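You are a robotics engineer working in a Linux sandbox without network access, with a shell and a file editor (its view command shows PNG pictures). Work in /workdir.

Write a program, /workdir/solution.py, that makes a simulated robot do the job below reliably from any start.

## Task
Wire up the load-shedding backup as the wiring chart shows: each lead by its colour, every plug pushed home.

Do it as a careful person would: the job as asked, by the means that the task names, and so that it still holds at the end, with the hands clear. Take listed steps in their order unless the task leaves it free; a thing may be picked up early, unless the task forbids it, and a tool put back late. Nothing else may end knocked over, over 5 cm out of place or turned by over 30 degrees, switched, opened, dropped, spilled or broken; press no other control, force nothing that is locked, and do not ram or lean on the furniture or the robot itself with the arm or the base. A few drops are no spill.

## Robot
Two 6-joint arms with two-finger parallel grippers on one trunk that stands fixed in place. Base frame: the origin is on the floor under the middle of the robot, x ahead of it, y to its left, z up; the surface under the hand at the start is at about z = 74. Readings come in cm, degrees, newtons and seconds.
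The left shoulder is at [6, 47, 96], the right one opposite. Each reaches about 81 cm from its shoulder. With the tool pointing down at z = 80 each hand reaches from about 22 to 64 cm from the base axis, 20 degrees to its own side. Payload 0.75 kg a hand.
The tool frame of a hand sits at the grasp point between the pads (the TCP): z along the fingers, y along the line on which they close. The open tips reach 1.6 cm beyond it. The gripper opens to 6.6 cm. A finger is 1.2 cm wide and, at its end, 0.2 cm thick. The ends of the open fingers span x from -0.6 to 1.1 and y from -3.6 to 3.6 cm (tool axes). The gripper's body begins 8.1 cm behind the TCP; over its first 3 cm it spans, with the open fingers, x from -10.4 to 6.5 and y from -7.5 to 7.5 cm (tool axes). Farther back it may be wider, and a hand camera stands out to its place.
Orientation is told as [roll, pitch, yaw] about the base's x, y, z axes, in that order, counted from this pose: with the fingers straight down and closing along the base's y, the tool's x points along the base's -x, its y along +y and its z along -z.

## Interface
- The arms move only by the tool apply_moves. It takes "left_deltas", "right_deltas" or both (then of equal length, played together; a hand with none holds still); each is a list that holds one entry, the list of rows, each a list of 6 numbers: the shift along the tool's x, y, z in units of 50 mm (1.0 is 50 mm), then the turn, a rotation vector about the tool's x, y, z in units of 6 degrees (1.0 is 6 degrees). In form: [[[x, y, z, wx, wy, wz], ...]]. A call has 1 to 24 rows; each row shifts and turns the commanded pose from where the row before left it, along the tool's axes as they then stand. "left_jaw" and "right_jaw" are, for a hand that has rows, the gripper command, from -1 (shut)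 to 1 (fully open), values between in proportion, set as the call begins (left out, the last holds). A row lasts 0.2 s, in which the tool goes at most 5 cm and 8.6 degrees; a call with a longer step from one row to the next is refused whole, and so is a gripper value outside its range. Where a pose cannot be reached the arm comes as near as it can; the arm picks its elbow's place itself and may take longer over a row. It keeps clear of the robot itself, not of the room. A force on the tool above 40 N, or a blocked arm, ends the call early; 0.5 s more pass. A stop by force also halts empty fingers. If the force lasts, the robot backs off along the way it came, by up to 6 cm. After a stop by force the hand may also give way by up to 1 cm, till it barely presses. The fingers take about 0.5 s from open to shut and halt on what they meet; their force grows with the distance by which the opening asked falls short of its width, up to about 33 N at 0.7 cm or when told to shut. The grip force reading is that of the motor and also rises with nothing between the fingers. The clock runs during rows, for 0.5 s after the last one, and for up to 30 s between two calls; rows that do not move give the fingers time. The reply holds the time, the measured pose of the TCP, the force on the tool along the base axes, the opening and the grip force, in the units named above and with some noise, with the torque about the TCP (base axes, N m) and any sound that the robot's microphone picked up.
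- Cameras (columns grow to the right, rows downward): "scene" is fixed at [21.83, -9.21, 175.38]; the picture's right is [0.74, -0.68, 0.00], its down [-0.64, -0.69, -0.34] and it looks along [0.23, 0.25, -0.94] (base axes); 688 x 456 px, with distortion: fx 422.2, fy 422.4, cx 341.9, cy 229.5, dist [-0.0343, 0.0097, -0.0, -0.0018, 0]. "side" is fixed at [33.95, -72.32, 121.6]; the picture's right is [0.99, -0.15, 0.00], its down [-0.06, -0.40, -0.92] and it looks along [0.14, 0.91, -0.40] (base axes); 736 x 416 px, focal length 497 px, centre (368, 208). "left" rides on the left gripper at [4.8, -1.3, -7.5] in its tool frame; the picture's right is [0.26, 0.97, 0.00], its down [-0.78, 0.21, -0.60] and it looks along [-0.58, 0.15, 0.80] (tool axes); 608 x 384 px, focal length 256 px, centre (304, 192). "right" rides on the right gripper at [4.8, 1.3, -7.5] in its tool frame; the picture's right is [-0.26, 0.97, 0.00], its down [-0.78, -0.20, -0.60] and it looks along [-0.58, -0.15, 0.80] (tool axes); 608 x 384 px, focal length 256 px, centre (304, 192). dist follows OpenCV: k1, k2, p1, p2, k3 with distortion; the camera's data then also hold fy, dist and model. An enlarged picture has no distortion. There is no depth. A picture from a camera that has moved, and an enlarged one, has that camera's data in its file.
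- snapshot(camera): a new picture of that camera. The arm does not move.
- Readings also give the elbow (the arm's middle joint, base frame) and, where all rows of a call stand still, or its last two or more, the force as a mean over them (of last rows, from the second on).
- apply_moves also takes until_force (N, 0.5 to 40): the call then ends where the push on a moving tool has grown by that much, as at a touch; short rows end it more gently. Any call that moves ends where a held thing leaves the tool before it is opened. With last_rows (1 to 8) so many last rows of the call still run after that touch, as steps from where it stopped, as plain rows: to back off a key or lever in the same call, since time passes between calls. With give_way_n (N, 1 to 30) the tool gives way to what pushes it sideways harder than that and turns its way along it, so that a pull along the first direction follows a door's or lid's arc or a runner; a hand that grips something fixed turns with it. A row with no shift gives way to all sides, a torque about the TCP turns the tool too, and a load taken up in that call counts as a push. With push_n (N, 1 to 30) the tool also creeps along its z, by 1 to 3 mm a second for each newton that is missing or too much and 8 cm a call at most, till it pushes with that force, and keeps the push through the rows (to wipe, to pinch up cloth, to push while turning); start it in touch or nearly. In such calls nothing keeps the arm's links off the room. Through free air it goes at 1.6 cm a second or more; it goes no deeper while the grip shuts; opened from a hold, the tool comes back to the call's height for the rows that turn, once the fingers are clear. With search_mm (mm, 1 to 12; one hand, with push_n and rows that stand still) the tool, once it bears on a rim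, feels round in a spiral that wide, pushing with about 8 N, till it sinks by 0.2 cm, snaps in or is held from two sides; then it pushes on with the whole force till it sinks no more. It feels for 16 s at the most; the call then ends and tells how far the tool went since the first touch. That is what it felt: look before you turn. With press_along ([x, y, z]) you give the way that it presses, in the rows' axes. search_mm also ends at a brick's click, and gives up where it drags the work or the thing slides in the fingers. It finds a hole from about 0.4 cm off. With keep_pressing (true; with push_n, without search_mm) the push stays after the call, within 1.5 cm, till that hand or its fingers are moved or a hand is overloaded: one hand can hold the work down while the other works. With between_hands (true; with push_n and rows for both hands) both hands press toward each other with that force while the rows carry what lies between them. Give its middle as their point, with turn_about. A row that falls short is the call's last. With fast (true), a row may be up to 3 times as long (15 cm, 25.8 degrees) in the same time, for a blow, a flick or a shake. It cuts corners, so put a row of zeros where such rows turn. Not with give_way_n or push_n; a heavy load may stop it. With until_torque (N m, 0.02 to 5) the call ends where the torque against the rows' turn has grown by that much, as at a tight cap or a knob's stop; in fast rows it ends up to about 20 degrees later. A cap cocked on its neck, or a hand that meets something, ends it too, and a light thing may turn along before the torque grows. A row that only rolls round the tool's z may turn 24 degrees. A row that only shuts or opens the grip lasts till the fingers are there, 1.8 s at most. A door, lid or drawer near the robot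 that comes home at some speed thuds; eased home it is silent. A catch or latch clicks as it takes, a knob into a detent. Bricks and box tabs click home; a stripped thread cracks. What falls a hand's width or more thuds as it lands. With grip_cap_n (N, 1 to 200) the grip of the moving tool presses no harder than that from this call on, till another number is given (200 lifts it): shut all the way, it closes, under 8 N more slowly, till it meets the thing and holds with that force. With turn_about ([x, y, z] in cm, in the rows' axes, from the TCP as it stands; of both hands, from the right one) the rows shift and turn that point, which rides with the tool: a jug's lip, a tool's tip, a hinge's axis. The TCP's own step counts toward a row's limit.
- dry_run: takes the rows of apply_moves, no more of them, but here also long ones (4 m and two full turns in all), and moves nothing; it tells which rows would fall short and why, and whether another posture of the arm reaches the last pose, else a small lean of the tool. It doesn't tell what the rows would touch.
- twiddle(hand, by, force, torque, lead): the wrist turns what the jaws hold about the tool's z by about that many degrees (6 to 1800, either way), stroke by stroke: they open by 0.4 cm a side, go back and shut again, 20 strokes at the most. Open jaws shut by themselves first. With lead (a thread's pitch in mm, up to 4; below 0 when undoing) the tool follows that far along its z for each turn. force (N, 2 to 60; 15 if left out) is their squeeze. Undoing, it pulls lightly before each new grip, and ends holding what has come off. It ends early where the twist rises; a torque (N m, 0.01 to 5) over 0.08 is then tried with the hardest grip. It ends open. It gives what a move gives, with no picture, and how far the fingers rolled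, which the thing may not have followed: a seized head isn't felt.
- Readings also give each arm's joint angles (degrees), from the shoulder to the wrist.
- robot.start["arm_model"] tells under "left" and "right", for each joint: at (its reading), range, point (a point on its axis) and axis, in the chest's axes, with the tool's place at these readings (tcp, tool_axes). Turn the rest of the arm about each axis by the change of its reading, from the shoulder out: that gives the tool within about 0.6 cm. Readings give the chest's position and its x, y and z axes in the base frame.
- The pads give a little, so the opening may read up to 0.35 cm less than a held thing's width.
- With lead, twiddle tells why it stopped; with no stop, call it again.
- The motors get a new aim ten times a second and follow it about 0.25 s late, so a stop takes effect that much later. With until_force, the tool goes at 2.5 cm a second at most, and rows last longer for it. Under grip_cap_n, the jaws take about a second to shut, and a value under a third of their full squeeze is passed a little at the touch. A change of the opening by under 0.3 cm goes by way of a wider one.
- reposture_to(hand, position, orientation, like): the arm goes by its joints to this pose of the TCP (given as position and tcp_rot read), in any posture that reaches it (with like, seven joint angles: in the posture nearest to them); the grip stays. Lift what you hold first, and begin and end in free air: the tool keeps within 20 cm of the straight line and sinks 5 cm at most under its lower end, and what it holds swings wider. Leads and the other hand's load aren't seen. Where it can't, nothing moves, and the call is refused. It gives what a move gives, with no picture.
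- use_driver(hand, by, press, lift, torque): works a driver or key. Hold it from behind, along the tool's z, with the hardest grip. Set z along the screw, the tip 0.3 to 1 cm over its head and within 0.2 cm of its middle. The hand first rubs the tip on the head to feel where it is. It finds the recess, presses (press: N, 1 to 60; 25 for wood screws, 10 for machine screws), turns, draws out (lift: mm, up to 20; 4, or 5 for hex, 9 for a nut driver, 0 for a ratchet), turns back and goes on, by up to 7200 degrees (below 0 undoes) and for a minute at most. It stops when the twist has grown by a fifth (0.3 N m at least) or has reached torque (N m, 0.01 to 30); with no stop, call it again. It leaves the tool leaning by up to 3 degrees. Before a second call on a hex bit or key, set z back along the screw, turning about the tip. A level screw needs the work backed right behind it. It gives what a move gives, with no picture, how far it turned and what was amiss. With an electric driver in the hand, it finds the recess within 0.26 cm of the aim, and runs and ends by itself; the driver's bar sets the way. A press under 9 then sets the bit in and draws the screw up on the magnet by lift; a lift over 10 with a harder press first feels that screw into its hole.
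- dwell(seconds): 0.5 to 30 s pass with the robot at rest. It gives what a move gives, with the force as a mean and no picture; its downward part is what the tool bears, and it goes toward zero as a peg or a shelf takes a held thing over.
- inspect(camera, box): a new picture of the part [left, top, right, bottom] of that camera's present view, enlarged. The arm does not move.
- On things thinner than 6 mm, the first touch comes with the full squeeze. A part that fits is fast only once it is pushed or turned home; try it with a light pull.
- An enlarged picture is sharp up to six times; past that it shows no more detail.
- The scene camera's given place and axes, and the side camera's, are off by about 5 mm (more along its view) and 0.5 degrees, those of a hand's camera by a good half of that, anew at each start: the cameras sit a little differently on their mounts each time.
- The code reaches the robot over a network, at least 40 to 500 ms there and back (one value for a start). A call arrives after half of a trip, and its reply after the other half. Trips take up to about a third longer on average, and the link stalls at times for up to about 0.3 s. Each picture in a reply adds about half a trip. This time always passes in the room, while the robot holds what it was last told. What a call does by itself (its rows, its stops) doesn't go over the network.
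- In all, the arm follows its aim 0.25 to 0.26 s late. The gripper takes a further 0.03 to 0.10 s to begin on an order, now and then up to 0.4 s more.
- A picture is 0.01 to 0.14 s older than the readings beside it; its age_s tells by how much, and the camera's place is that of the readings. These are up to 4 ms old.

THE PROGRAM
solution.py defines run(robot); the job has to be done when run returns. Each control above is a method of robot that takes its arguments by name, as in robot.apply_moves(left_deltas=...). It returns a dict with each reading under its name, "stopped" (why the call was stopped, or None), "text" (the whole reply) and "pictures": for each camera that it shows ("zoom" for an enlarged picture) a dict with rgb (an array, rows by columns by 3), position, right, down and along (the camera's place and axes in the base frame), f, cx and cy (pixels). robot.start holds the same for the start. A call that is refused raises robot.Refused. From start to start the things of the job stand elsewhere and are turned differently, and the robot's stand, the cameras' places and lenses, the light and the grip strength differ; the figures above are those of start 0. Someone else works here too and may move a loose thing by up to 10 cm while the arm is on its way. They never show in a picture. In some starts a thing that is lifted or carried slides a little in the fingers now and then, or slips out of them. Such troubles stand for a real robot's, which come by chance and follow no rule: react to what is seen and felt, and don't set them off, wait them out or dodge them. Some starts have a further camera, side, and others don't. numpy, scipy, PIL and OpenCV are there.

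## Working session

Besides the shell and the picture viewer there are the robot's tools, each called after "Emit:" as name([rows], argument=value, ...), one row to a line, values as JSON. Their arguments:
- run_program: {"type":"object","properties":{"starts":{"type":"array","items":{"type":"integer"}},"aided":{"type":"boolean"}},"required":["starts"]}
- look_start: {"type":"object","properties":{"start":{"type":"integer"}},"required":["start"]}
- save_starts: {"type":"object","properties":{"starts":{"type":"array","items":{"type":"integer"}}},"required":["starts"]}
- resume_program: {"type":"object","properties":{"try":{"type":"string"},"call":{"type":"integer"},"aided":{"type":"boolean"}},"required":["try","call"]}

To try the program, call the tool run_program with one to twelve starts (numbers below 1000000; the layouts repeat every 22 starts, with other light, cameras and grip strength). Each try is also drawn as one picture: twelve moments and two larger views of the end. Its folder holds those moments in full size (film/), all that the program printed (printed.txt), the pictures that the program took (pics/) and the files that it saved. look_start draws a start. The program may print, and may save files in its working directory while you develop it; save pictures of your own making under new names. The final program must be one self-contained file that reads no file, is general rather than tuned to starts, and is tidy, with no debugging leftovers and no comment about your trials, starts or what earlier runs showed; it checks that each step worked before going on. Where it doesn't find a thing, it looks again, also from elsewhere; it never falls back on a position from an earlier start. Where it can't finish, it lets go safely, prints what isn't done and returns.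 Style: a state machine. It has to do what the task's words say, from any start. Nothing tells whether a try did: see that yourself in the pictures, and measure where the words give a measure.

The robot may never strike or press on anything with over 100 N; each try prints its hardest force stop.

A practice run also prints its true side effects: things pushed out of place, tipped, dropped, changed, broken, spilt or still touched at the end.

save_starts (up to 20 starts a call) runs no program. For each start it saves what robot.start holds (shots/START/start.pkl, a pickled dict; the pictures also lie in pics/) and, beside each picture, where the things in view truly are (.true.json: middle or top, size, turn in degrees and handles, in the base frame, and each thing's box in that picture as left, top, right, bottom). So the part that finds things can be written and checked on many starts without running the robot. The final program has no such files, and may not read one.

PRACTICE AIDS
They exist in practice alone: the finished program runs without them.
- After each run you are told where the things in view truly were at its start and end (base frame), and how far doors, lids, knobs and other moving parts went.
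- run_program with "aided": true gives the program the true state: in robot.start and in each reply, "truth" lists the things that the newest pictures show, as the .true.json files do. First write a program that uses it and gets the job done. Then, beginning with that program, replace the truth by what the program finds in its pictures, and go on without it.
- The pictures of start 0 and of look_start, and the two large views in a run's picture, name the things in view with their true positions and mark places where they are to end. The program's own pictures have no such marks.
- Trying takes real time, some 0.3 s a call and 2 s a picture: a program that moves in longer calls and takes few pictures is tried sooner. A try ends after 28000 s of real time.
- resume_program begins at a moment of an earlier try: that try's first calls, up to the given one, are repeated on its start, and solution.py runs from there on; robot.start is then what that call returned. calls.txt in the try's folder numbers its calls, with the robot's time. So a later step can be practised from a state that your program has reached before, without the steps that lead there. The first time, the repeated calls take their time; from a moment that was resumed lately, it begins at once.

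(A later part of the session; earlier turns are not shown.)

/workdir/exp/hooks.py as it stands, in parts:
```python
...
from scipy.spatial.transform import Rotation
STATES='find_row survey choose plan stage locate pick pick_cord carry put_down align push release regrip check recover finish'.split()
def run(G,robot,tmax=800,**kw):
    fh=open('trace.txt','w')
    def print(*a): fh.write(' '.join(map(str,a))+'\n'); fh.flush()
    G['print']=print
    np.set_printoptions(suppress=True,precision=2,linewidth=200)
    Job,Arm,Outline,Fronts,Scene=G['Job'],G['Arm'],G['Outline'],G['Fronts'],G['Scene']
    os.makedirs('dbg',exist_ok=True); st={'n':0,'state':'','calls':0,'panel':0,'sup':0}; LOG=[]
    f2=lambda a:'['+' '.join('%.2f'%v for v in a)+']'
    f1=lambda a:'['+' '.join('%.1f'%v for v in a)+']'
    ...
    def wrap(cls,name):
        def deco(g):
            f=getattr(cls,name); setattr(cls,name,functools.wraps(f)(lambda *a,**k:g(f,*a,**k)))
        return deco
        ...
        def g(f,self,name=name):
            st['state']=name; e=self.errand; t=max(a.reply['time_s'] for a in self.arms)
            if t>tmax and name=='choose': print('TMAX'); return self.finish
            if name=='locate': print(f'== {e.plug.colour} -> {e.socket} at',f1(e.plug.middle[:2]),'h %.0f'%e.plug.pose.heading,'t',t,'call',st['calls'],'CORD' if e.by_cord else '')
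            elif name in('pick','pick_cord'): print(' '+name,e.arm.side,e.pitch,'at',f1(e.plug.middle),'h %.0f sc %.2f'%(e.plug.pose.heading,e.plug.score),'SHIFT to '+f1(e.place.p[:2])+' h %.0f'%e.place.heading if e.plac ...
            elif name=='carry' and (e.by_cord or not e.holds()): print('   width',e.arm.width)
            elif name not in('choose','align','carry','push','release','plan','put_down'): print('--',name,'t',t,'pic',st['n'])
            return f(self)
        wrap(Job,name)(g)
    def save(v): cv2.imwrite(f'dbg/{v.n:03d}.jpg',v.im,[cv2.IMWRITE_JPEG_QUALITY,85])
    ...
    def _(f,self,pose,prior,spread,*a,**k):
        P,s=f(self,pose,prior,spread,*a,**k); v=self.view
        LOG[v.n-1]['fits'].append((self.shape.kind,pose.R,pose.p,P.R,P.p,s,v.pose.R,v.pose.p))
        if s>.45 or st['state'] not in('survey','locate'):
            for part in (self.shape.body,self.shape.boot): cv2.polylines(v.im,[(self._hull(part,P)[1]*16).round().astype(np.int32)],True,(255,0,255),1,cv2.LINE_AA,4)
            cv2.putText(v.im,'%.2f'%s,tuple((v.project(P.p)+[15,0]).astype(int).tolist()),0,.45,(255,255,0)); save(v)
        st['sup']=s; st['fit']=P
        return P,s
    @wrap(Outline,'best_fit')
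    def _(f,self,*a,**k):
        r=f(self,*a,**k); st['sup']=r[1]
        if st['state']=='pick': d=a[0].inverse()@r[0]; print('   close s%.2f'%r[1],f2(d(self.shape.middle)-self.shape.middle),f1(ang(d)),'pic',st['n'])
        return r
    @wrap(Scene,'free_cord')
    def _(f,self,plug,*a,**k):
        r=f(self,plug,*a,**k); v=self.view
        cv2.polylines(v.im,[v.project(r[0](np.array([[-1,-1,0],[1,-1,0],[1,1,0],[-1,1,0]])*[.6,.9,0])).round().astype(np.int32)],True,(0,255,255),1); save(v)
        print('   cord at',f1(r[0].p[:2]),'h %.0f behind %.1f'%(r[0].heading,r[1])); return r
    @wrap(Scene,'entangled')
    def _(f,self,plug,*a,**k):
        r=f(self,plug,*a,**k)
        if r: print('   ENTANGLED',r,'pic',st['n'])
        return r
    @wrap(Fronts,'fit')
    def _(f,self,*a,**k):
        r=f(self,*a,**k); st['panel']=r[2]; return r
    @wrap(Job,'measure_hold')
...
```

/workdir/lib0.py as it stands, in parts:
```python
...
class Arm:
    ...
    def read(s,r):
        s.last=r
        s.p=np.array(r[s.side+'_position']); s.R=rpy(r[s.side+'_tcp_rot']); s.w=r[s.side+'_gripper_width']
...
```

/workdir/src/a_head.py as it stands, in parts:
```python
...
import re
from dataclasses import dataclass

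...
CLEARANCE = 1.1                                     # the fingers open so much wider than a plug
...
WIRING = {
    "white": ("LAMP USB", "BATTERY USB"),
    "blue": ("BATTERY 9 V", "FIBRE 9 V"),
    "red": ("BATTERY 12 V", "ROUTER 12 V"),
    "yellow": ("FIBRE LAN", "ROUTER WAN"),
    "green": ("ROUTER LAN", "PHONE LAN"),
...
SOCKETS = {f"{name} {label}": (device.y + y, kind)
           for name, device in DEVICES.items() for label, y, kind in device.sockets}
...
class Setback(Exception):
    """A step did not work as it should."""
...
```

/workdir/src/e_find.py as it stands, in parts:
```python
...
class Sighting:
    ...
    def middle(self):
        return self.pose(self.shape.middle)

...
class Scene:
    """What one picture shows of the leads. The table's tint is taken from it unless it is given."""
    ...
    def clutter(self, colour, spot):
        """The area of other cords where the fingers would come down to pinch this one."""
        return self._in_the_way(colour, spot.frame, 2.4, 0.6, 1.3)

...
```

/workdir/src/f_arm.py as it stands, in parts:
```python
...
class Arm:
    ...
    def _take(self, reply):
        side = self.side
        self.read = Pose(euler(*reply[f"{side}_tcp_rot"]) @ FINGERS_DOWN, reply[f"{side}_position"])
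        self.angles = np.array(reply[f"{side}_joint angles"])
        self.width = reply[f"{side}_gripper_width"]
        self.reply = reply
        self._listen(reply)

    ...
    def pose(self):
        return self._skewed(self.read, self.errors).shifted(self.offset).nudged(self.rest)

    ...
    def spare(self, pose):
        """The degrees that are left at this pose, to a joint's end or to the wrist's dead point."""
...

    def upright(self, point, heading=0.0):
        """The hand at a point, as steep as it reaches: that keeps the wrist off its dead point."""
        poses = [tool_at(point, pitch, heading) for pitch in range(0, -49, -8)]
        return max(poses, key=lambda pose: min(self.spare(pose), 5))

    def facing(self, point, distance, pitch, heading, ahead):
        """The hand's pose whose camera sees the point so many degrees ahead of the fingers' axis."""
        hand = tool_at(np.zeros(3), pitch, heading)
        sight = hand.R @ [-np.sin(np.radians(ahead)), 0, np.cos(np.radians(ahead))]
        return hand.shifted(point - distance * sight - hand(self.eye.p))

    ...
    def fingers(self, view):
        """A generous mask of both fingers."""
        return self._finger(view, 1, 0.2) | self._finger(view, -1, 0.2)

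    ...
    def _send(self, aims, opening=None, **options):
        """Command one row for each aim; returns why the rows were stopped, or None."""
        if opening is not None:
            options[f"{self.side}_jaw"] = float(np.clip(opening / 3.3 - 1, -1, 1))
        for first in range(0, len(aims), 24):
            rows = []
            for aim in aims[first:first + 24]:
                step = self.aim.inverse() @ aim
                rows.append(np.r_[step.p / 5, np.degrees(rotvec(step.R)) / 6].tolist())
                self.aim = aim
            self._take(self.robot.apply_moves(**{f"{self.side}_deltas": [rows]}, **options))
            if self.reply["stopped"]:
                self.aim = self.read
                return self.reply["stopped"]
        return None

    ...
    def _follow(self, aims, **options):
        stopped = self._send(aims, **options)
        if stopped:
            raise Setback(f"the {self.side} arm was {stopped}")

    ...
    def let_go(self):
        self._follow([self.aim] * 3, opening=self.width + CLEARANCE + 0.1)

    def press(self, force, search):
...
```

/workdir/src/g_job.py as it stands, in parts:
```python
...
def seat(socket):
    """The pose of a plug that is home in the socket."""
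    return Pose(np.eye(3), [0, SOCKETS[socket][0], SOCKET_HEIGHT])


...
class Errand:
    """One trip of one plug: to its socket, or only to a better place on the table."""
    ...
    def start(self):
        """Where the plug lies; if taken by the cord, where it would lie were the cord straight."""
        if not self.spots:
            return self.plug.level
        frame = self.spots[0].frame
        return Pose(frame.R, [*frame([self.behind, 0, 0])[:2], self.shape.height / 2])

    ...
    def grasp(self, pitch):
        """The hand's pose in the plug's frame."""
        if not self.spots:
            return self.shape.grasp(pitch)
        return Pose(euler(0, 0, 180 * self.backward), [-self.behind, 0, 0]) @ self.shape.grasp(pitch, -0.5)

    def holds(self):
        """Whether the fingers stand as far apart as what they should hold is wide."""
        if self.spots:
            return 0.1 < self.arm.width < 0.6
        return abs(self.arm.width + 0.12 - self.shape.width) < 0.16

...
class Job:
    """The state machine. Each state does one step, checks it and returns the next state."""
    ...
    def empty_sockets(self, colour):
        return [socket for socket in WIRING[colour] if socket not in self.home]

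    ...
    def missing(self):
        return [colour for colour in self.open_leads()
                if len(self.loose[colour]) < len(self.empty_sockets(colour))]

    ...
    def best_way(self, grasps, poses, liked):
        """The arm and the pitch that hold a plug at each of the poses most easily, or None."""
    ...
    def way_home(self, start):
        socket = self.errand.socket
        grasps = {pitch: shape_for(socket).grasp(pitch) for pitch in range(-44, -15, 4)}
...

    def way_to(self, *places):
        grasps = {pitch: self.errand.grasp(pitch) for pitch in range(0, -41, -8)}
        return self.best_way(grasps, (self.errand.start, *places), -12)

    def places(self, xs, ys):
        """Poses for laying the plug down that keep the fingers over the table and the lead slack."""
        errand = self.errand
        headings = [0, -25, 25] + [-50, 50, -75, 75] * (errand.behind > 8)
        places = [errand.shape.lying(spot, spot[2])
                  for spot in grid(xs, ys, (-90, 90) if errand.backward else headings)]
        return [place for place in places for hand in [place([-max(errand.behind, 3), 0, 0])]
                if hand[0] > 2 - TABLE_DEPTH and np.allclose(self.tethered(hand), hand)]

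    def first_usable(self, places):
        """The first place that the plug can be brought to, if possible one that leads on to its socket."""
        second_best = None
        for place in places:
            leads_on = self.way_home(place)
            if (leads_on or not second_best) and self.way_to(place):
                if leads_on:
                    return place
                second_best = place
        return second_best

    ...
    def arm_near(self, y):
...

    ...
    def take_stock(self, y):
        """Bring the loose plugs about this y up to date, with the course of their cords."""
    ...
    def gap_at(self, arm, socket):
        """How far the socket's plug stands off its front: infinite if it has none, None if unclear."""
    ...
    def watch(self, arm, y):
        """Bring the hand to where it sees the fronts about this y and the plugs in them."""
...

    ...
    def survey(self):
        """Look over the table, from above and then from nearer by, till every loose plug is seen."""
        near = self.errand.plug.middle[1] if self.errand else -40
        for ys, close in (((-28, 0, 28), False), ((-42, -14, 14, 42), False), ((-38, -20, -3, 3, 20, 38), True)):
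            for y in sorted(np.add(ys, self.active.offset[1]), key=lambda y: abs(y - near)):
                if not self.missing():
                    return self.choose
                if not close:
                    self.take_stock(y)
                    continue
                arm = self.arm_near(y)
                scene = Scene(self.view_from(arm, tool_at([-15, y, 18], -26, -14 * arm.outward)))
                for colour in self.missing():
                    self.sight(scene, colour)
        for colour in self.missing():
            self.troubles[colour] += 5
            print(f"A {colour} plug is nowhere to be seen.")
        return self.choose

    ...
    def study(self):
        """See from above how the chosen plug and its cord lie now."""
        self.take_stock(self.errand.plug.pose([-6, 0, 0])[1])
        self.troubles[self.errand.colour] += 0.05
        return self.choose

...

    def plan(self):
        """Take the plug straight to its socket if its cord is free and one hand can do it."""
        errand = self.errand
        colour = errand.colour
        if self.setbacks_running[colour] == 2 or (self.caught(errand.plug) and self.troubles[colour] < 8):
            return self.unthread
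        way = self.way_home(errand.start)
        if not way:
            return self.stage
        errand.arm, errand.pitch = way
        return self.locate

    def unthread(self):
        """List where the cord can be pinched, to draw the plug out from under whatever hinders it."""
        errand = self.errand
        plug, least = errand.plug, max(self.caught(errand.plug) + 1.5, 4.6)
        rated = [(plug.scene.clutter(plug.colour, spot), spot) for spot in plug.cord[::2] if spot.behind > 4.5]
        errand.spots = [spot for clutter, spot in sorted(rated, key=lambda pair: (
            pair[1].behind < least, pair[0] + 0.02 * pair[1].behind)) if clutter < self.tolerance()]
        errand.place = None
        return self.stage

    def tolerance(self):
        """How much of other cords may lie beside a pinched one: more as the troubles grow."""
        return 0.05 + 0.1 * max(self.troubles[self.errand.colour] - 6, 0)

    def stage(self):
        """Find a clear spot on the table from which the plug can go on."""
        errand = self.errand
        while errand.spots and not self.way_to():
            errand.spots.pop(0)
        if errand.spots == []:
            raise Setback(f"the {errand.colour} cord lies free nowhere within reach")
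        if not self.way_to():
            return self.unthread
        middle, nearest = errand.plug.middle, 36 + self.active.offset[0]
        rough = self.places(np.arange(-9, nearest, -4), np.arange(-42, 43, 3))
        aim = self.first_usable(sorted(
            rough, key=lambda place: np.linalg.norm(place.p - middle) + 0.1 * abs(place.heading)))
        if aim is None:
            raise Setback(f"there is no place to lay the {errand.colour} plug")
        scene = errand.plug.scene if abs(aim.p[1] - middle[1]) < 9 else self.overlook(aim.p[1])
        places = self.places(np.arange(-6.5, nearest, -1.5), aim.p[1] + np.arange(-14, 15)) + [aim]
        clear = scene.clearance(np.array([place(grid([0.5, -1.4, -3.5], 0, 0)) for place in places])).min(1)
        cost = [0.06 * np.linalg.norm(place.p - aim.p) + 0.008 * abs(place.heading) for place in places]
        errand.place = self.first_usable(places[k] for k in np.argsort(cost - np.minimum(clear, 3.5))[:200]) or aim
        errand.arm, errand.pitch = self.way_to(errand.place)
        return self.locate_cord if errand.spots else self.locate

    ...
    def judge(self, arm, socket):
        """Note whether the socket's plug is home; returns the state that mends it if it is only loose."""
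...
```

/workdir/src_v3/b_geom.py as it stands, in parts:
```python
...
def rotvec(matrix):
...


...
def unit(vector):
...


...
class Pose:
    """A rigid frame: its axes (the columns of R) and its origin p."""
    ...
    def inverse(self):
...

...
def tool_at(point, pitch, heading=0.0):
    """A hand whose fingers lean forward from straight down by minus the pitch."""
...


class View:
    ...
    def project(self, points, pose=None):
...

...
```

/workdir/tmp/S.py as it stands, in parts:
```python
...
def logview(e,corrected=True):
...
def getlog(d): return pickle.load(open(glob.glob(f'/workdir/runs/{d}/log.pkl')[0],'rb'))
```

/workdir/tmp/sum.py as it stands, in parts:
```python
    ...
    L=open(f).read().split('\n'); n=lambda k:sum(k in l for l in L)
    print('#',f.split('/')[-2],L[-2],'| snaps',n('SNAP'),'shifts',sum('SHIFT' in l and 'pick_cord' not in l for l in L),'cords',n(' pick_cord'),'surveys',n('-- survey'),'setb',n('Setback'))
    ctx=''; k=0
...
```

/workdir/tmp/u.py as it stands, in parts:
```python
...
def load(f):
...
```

```bash
cd /workdir && python3 - <<'E'
def sub(f,a,b,n=1):
    s=open(f).read(); assert s.count(a)>=1,(f,a[:60]); open(f,'w').write(s.replace(a,b,n))
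f='src/g_job.py'
sub(f,'''    def way_to(self, *places):
        grasps = {pitch: self.errand.grasp(pitch) for pitch in range(0, -41, -8)}
        return self.best_way(grasps, (self.errand.start, *places), -12)
''','''    def way_to(self, errand, *places):
        grasps = {pitch: errand.grasp(pitch) for pitch in range(0, -41, -8)}
        return self.best_way(grasps, (errand.start, *places), -12)

    def tolerance(self):
        """How much of other cords may lie beside one that is pinched: more as the troubles grow."""
        return 0.05 + 0.1 * max(self.troubles[self.errand.colour] - 6, 0)

    def pinch_spots(self, least):
        """Where, at least so far behind the plug, its cord lies free and within reach; the best first."""
        plug = self.errand.plug
        rated = [(plug.scene.clutter(plug.colour, spot), spot) for spot in plug.cord[::2] if spot.behind > least]
        rated.sort(key=lambda pair: pair[0] + 0.02 * pair[1].behind)
        return [spot for clutter, spot in rated
                if clutter < self.tolerance() and self.way_to(replace(self.errand, spots=[spot]))]
''')
sub(f,"and self.way_to(place):","and self.way_to(self.errand, place):")
sub(f,"self.way_to(errand.place)","self.way_to(errand, errand.place)")
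s=open(f).read(); i=s.index('    def plan(self)'); j=s.index("        middle, nearest = errand.plug.middle")
s=s[:i]+'''    def plan(self):
        """Take the plug straight to its socket if its cord is free and one hand can do it."""
        errand = self.errand
        caught = self.caught(errand.plug)
        if self.setbacks_running[errand.colour] == 2 or (
                caught and self.troubles[errand.colour] < 8 and self.pinch_spots(caught + 1.5)):
            return self.unthread
        way = self.way_home(errand.start)
        if not way:
            return self.stage if self.way_to(errand) else self.unthread
        errand.arm, errand.pitch = way
        return self.locate

    def unthread(self):
        """Resolve to take the lead by its cord, which draws the plug out from under what hinders it."""
        errand = self.errand
        errand.spots = self.pinch_spots(max(self.caught(errand.plug) + 1.5, 4.5)) or self.pinch_spots(4.5)
        return self.stage

    def stage(self):
        """Find a clear spot on the table from which the plug can go on."""
        errand = self.errand
        if errand.spots == []:
            raise Setback(f"the {errand.colour} cord lies free nowhere within reach")
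'''+s[j:]
s=s.replace("self.troubles[self.errand.colour] += 0.05","self.troubles[self.errand.colour] += 0.1")
s=s.replace('''        for colour in self.missing():
            self.troubles[colour] += 5
            print(f"A {colour} plug is nowhere to be seen.")
        return self.choose
''','''        return self.search_sockets

    def search_sockets(self):
        """A plug that is not on the table may have stayed in its socket."""
        for colour in self.missing():
            for socket in self.empty_sockets(colour):
                y = seat(socket).p[1]
                arm = self.arm_near(y)
                self.watch(arm, y)
                if self.gap_at(arm, socket) not in (None, np.inf):
                    self.home.add(socket)
                    return self.judge(arm, socket) or self.choose
            self.troubles[colour] += 5
            print(f"A {colour} plug is nowhere to be seen.")
        return self.choose
''')
open(f,'w').write(s)
sub('src/a_head.py','import dataclass','import dataclass, replace')
f='src/f_arm.py'
s=open(f).read(); i=s.index('    def upright'); j=s.index('    def facing')
s=s[:i]+'''    def upright(self, point, heading=0.0):
        """The hand at a point or as near as it reaches, and steep: that keeps the wrist off its dead point."""
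        inward = unit((self.shoulder + self.offset - point) * [1, 1, 0])
        poses = [(tool_at(point + short * inward, pitch, heading), short)
                 for short in range(0, 13, 3) for pitch in range(0, -49, -8)]
        return max(poses, key=lambda pair: min(self.spare(pair[0]), 5) - pair[1])[0]

'''+s[j:]
open(f,'w').write(s)
sub(f,'''            rows = []
            for aim in aims[first:first + 24]:
                step = self.aim.inverse() @ aim
                rows.append(np.r_[step.p / 5, np.degrees(rotvec(step.R)) / 6].tolist())
                self.aim = aim
            self._take(self.robot.apply_moves(**{f"{self.side}_deltas": [rows]}, **options))
''','''            route = [self.aim, *aims[first:first + 24]]
            steps = [here.inverse() @ there for here, there in zip(route, route[1:])]
            rows = [np.r_[step.p / 5, np.degrees(rotvec(step.R)) / 6].tolist() for step in steps]
            self._take(self.robot.apply_moves(**{f"{self.side}_deltas": [rows]}, **options))
            self.aim = route[-1]
''')
sub(f,'''        self._follow([self.aim] * 3, opening=self.width + CLEARANCE + 0.1)
''','''        opening = self.width + CLEARANCE + 0.1
        if self._send([self.aim] * 3, opening=opening):
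            self._follow([self.aim] * 3, opening=opening)
''')

f='exp/hooks.py'
sub(f,"STATES='find_row survey choose plan stage locate pick pick_cord carry","STATES='find_row survey search_sockets choose study plan unthread stage locate locate_cord pick pinch carry")
sub(f,"tmax=800","tmax=1500")
s=open(f).read(); i=s.index("            if name=='locate'"); j=s.index("            return f(self)")
s=s[:i]+'''            if name=='plan': print(f'== {e.plug.colour} -> {e.socket} at',f1(e.plug.middle[:2]),'h %.0f'%e.plug.pose.heading,'t',t,'call',st['calls'],'cord %.0f'%(len(e.plug.cord)*.4),'under',sorted({(round(b),c) for b,c in e.plug.under}) or '','pic',st['n'])
            elif name in('pick','pinch'): print(' '+name,e.arm.side,e.pitch,'at',f1(e.spots[0].frame.p if e.spots else e.plug.middle),'h %.0f sc %.2f'%(e.start.heading,e.plug.score),'behind %.1f'%e.behind if e.spots else '','SHIFT to '+f1(e.place.p[:2])+' h %.0f'%e.place.heading if e.place else '','pic',st['n'])
            elif name=='carry' and (e.spots or not e.holds()): print('   width',e.arm.width)
            elif name not in('choose','align','carry','push','release','locate','locate_cord','put_down','study','stage'): print('--',name,'t',t,'pic',st['n'])
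'''+s[j:]
i=s.index("    @wrap(Scene,'free_cord')"); j=s.index("    @wrap(Scene,'entangled')")
s=s[:i]+'''    fa=G['from_above']
    def from_above(views,hidden,y):
        v=fa(views,hidden,y); st['n']+=1; v.n=st['n']; v.im=np.ascontiguousarray(v.rgb[...,::-1]).copy(); j=st['job']
        cv2.putText(v.im,f"{v.n} {st['state']} y{y:.0f} t{j.active.reply['time_s']:.0f}",(3,410),0,.6,(255,0,255),2); save(v)
        LOG.append(dict(n=v.n,call=st['calls'],state='top',side=j.active.side,rgb=cv2.imencode('.png',v.rgb)[1],f=v.f,c=v.centre,R=v.pose.R,p=v.pose.p,fits=[],home=set(j.home),y=y))
        return v
    G['from_above']=from_above
    @wrap(Scene,'covers')
    def _(f,self,plug):
        r=f(self,plug); v=self.view
        if plug.cord: cv2.polylines(v.im,[v.project([s.frame.p for s in plug.cord]).round().astype(np.int32)],False,(0,0,0),1)
        for s in plug.cord:
            if any(b==s.behind for b,_ in r): cv2.circle(v.im,tuple(v.project(s.frame.p).round().astype(int).tolist()),9,(255,255,0),1)
        save(v); return r
    @wrap(Scene,'cord_near')
    def _(f,self,colour,spot):
        r=f(self,colour,spot); v=self.view
        for s,c in ((spot,(0,0,0)),(r,(0,255,255))):
            if s: cv2.polylines(v.im,[v.project(s.frame(np.array([[-1,-1,0],[1,-1,0],[1,1,0],[-1,1,0]])*[1.2,1.3,0])).round().astype(np.int32)],True,c,1)
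        save(v); print('   cord',r and (f2((spot.frame.inverse()@r.frame).p[:2]),'clutter %.2f'%self.clutter(colour,r)),'behind %.1f'%spot.behind,'pic',v.n); return r
'''+s[j:]
s=s.replace("if s>.45 or st['state'] not in('survey','locate'):","if s>.45 or st['state'] not in('survey','locate','study'):")
open(f,'w').write(s)
sub('tmp/sum.py',"'pick_cord' not in l","' pinch ' not in l"); sub('tmp/sum.py',"n(' pick_cord')","n(' pinch ')")
E
cat > tmp/t_plan.py <<'E'
from S import *
import t_top
rows=pickle.load(open('/workdir/tmp/rows.pkl','rb'))
class R: pass
def job(s):
    r=R(); r.start=pickle.load(open(f'/workdir/shots/{s}/start.pkl','rb')); j=Job(r)
    for a in j.arms: a.offset=np.array([-rows[s][0],-rows[s][1],-74.])
    return j
for s in range(22):
    j=job(s); o=[]
    for k in SOCKETS:
        j.home=set(SOCKETS)-{k}; j.errand=Errand(None,k); w=j.way_home(seat(k)); o.append('%s%d'%(w[0].side[0],w[1]) if w else 'NONE')
    print(s,np.round(rows[s][:2],1),' '.join(o))
for s in (0,4,6,10,11,16):
    j=job(s)
    for k,y in enumerate((-30,-4,4,30)):
        L=[e for e in getlog(f'024_start{s}') if e['state']=='survey'][2*k:2*k+2]; vs=[logview(e) for e in L]
        yy=y+L[0]['off'][1]; sc=Scene(from_above(vs,[t_top.fingers(v,Pose(e['tR'],e['tp']),e['w']) for v,e in zip(vs,L)],yy))
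        j.overlook=lambda y:sc; t=time.time(); j.take_stock(yy)
    print('start',s,'%.1f'%(time.time()-t),[c for c in sorted(WIRING,key=j.lead_rank)])
    for c in WIRING:
        for p in j.loose[c]:
            if p.under: print('   ',c,'%.0f'%p.middle[1],sorted({(round(b),o) for b,o in p.under}),'caught',j.caught(p))
            if j.caught(p) and p.scene:
                j.errand=Errand(p,WIRING[c][0]); t=time.time(); st=j.plan(); st=st(); print('     ',[round(x.behind,1) for x in j.errand.spots]); j.overlook=lambda y:p.scene; st=st(); e=j.errand; print('     ',st.__name__,e.place.p,e.place.heading,e.arm.side,e.pitch,'%.1fs'%(time.time()-t))
    j.errand=None
E
cd tmp && python3 t_plan.py
```

```text
0 [ 59.50   9.00] l-28 l-28 l-28 l-28 l-28 l-32 r-44 r-28 r-28 r-28
1 [ 53.50 -10.50] l-28 l-28 l-28 l-28 r-28 r-28 r-28 r-28 r-28 r-24
2 [ 54.50   0.20] l-28 l-28 l-28 l-28 l-28 r-28 r-28 r-28 r-28 r-28
3 [ 55.00  10.20] l-24 l-28 l-28 l-28 l-28 l-28 r-28 r-28 r-28 r-28
4 [53.50 -1.80] l-28 l-28 l-28 l-28 l-28 r-28 r-28 r-28 r-28 r-24
5 [ 54.50 -10.50] l-28 l-28 l-28 l-28 r-28 r-28 r-28 r-28 r-28 r-24
6 [ 54.00   3.20] l-24 l-28 l-28 l-28 l-28 l-36 r-28 r-28 r-28 r-28
7 [ 53.00   3.80] l-24 l-28 l-28 l-28 l-28 l-28 r-28 r-28 r-28 r-28
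8 [ 53.50 -11.00] l-28 l-28 l-28 l-28 r-28 r-28 r-28 r-28 r-28 r-24
9 [54.50 -1.80] l-28 l-28 l-28 l-28 l-32 r-28 r-28 r-28 r-28 r-28
10 [54.00 -7.20] l-28 l-28 l-28 l-28 r-28 r-28 r-28 r-28 r-28 r-24
11 [ 53.50   3.50] l-24 l-28 l-28 l-28 l-28 l-32 r-28 r-28 r-28 r-28
12 [ 55.00   0.50] l-28 l-28 l-28 l-28 l-28 r-28 r-28 r-28 r-28 r-28
13 [54.50 -5.00] l-28 l-28 l-28 l-28 r-28 r-28 r-28 r-28 r-28 r-24
14 [ 48.00   0.00] l-24 l-28 l-28 l-28 l-28 r-28 r-28 r-28 r-28 r-24
15 [54.00 -5.80] l-28 l-28 l-28 l-28 r-28 r-28 r-28 r-28 r-28 r-24
16 [54.50 -0.80] l-28 l-28 l-28 l-28 l-28 r-28 r-28 r-28 r-28 r-28
17 [ 54.00 -11.00] l-28 l-28 l-28 l-28 r-28 r-28 r-28 r-28 r-28 r-24
18 [ 49.00   8.80] l-20 l-24 l-28 l-28 l-28 l-28 r-28 r-28 r-28 r-28
19 [54.00 -1.00] l-28 l-28 l-28 l-28 l-28 r-28 r-28 r-28 r-28 r-28
20 [ 53.50   9.00] l-24 l-28 l-28 l-28 l-28 l-28 r-28 r-28 r-28 r-28
21 [ 48.50   9.20] l-20 l-24 l-28 l-28 l-28 l-28 r-28 r-28 r-28 r-28
start 0 1.3 ['green', 'white', 'blue', 'yellow', 'red']
    yellow -15 [(19, 'green')] caught 0
    yellow -24 [(27, 'green')] caught 0
start 4 1.4 ['green', 'yellow', 'blue', 'white', 'red']
    white 23 [(22, 'blue')] caught 0
    white 14 [(18, 'red'), (24, 'blue'), (25, 'blue')] caught 18.2
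start 6 1.3 ['blue', 'yellow', 'white', 'green', 'red']
    green 1 [(5, 'red'), (6, 'red')] caught 5.8
      [np.float64(8.6), np.float64(9.4), np.float64(10.2), np.float64(11.0), np.float64(11.8), np.float64(12.6)]Traceback (most recent call last):
  File "/workdir/tmp/t_plan.py", line 25, in <module>
    j.errand=Errand(p,WIRING[c][0]); t=time.time(); st=j.plan(); st=st(); print('     ',[round(x.behind,1) for x in j.errand.spots]); j.overlook=lambda y:p.scene; st=st(); e=j.errand; print('     ',st.__name__,e.place.p,e.place.heading,e.arm.side,e.pitch,'%.1fs'%(time.time()-t))
                                                                                                                                                                      ~~^^
  File "all", line 1455, in stage
  File "all", line 1217, in places
TypeError: can't multiply sequence by non-int of type 'numpy.bool'
```

```bash
cd /workdir && python3 - <<'E'
def sub(f,a,b,n=1):
    s=open(f).read(); assert s.count(a)>=1,(f,a[:60]); open(f,'w').write(s.replace(a,b,n))
sub('src/g_job.py','''        headings = [0, -25, 25] + [-50, 50, -75, 75] * (errand.behind > 8)
''','''        headings = (0, -25, 25, -50, 50, -75, 75) if errand.behind > 8 else (0, -25, 25)
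''')
sub('tmp/t_plan.py','for s in range(22):','for s in range(0):'); sub('tmp/t_plan.py','if j.caught(p) and p.scene:','if j.caught(p):'); sub('tmp/t_plan.py','j.errand=Errand(p,WIRING[c][0]);','p.scene=p.scene or sc; j.errand=Errand(p,WIRING[c][int(c=="white")]);'); sub('tmp/t_plan.py','round(x.behind,1)','round(float(x.behind),1)')
E
cd tmp && python3 t_plan.py
```

```text
start 0 1.3 ['green', 'white', 'blue', 'yellow', 'red']
    yellow -15 [(19, 'green')] caught 0
    yellow -24 [(27, 'green')] caught 0
start 4 1.4 ['green', 'yellow', 'blue', 'white', 'red']
    white 23 [(22, 'blue')] caught 0
    white 14 [(18, 'red'), (24, 'blue'), (25, 'blue')] caught 18.2
      [20.6, 21.4, 26.2, 27.0, 27.8]
      locate_cord [-6.60 10.41  0.45] 0.0 left -8 0.2s
start 6 1.3 ['blue', 'yellow', 'white', 'green', 'red']
    green 1 [(5, 'red'), (6, 'red')] caught 5.8
      [8.6, 9.4, 10.2, 11.0, 11.8, 12.6]
      locate_cord [-15.60   5.00   0.65] 0.0 left -8 0.2s
start 10 1.0 ['yellow', 'green', 'white', 'blue', 'red']
    red 7 [(17, 'white'), (18, 'white')] caught 17.8
      [20.6, 21.4, 22.2, 23.0, 23.8, 24.6, 25.4, 26.2]
      locate_cord [-8.23  1.82  0.60] -25.0 left -8 0.3s
start 11 1.2 ['blue', 'green', 'white', 'yellow', 'red']
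    red -4 [(22, 'green')] caught 22.200000000000003
      [24.6, 25.4, 26.2, 27.0, 27.8]
      locate_cord [-5.23  1.52  0.60] 25.0 left -8 0.2s
start 16 0.9 ['white', 'yellow', 'green', 'blue', 'red']
    blue 17 [(13, 'white'), (14, 'white'), (15, 'white')] caught 0
```

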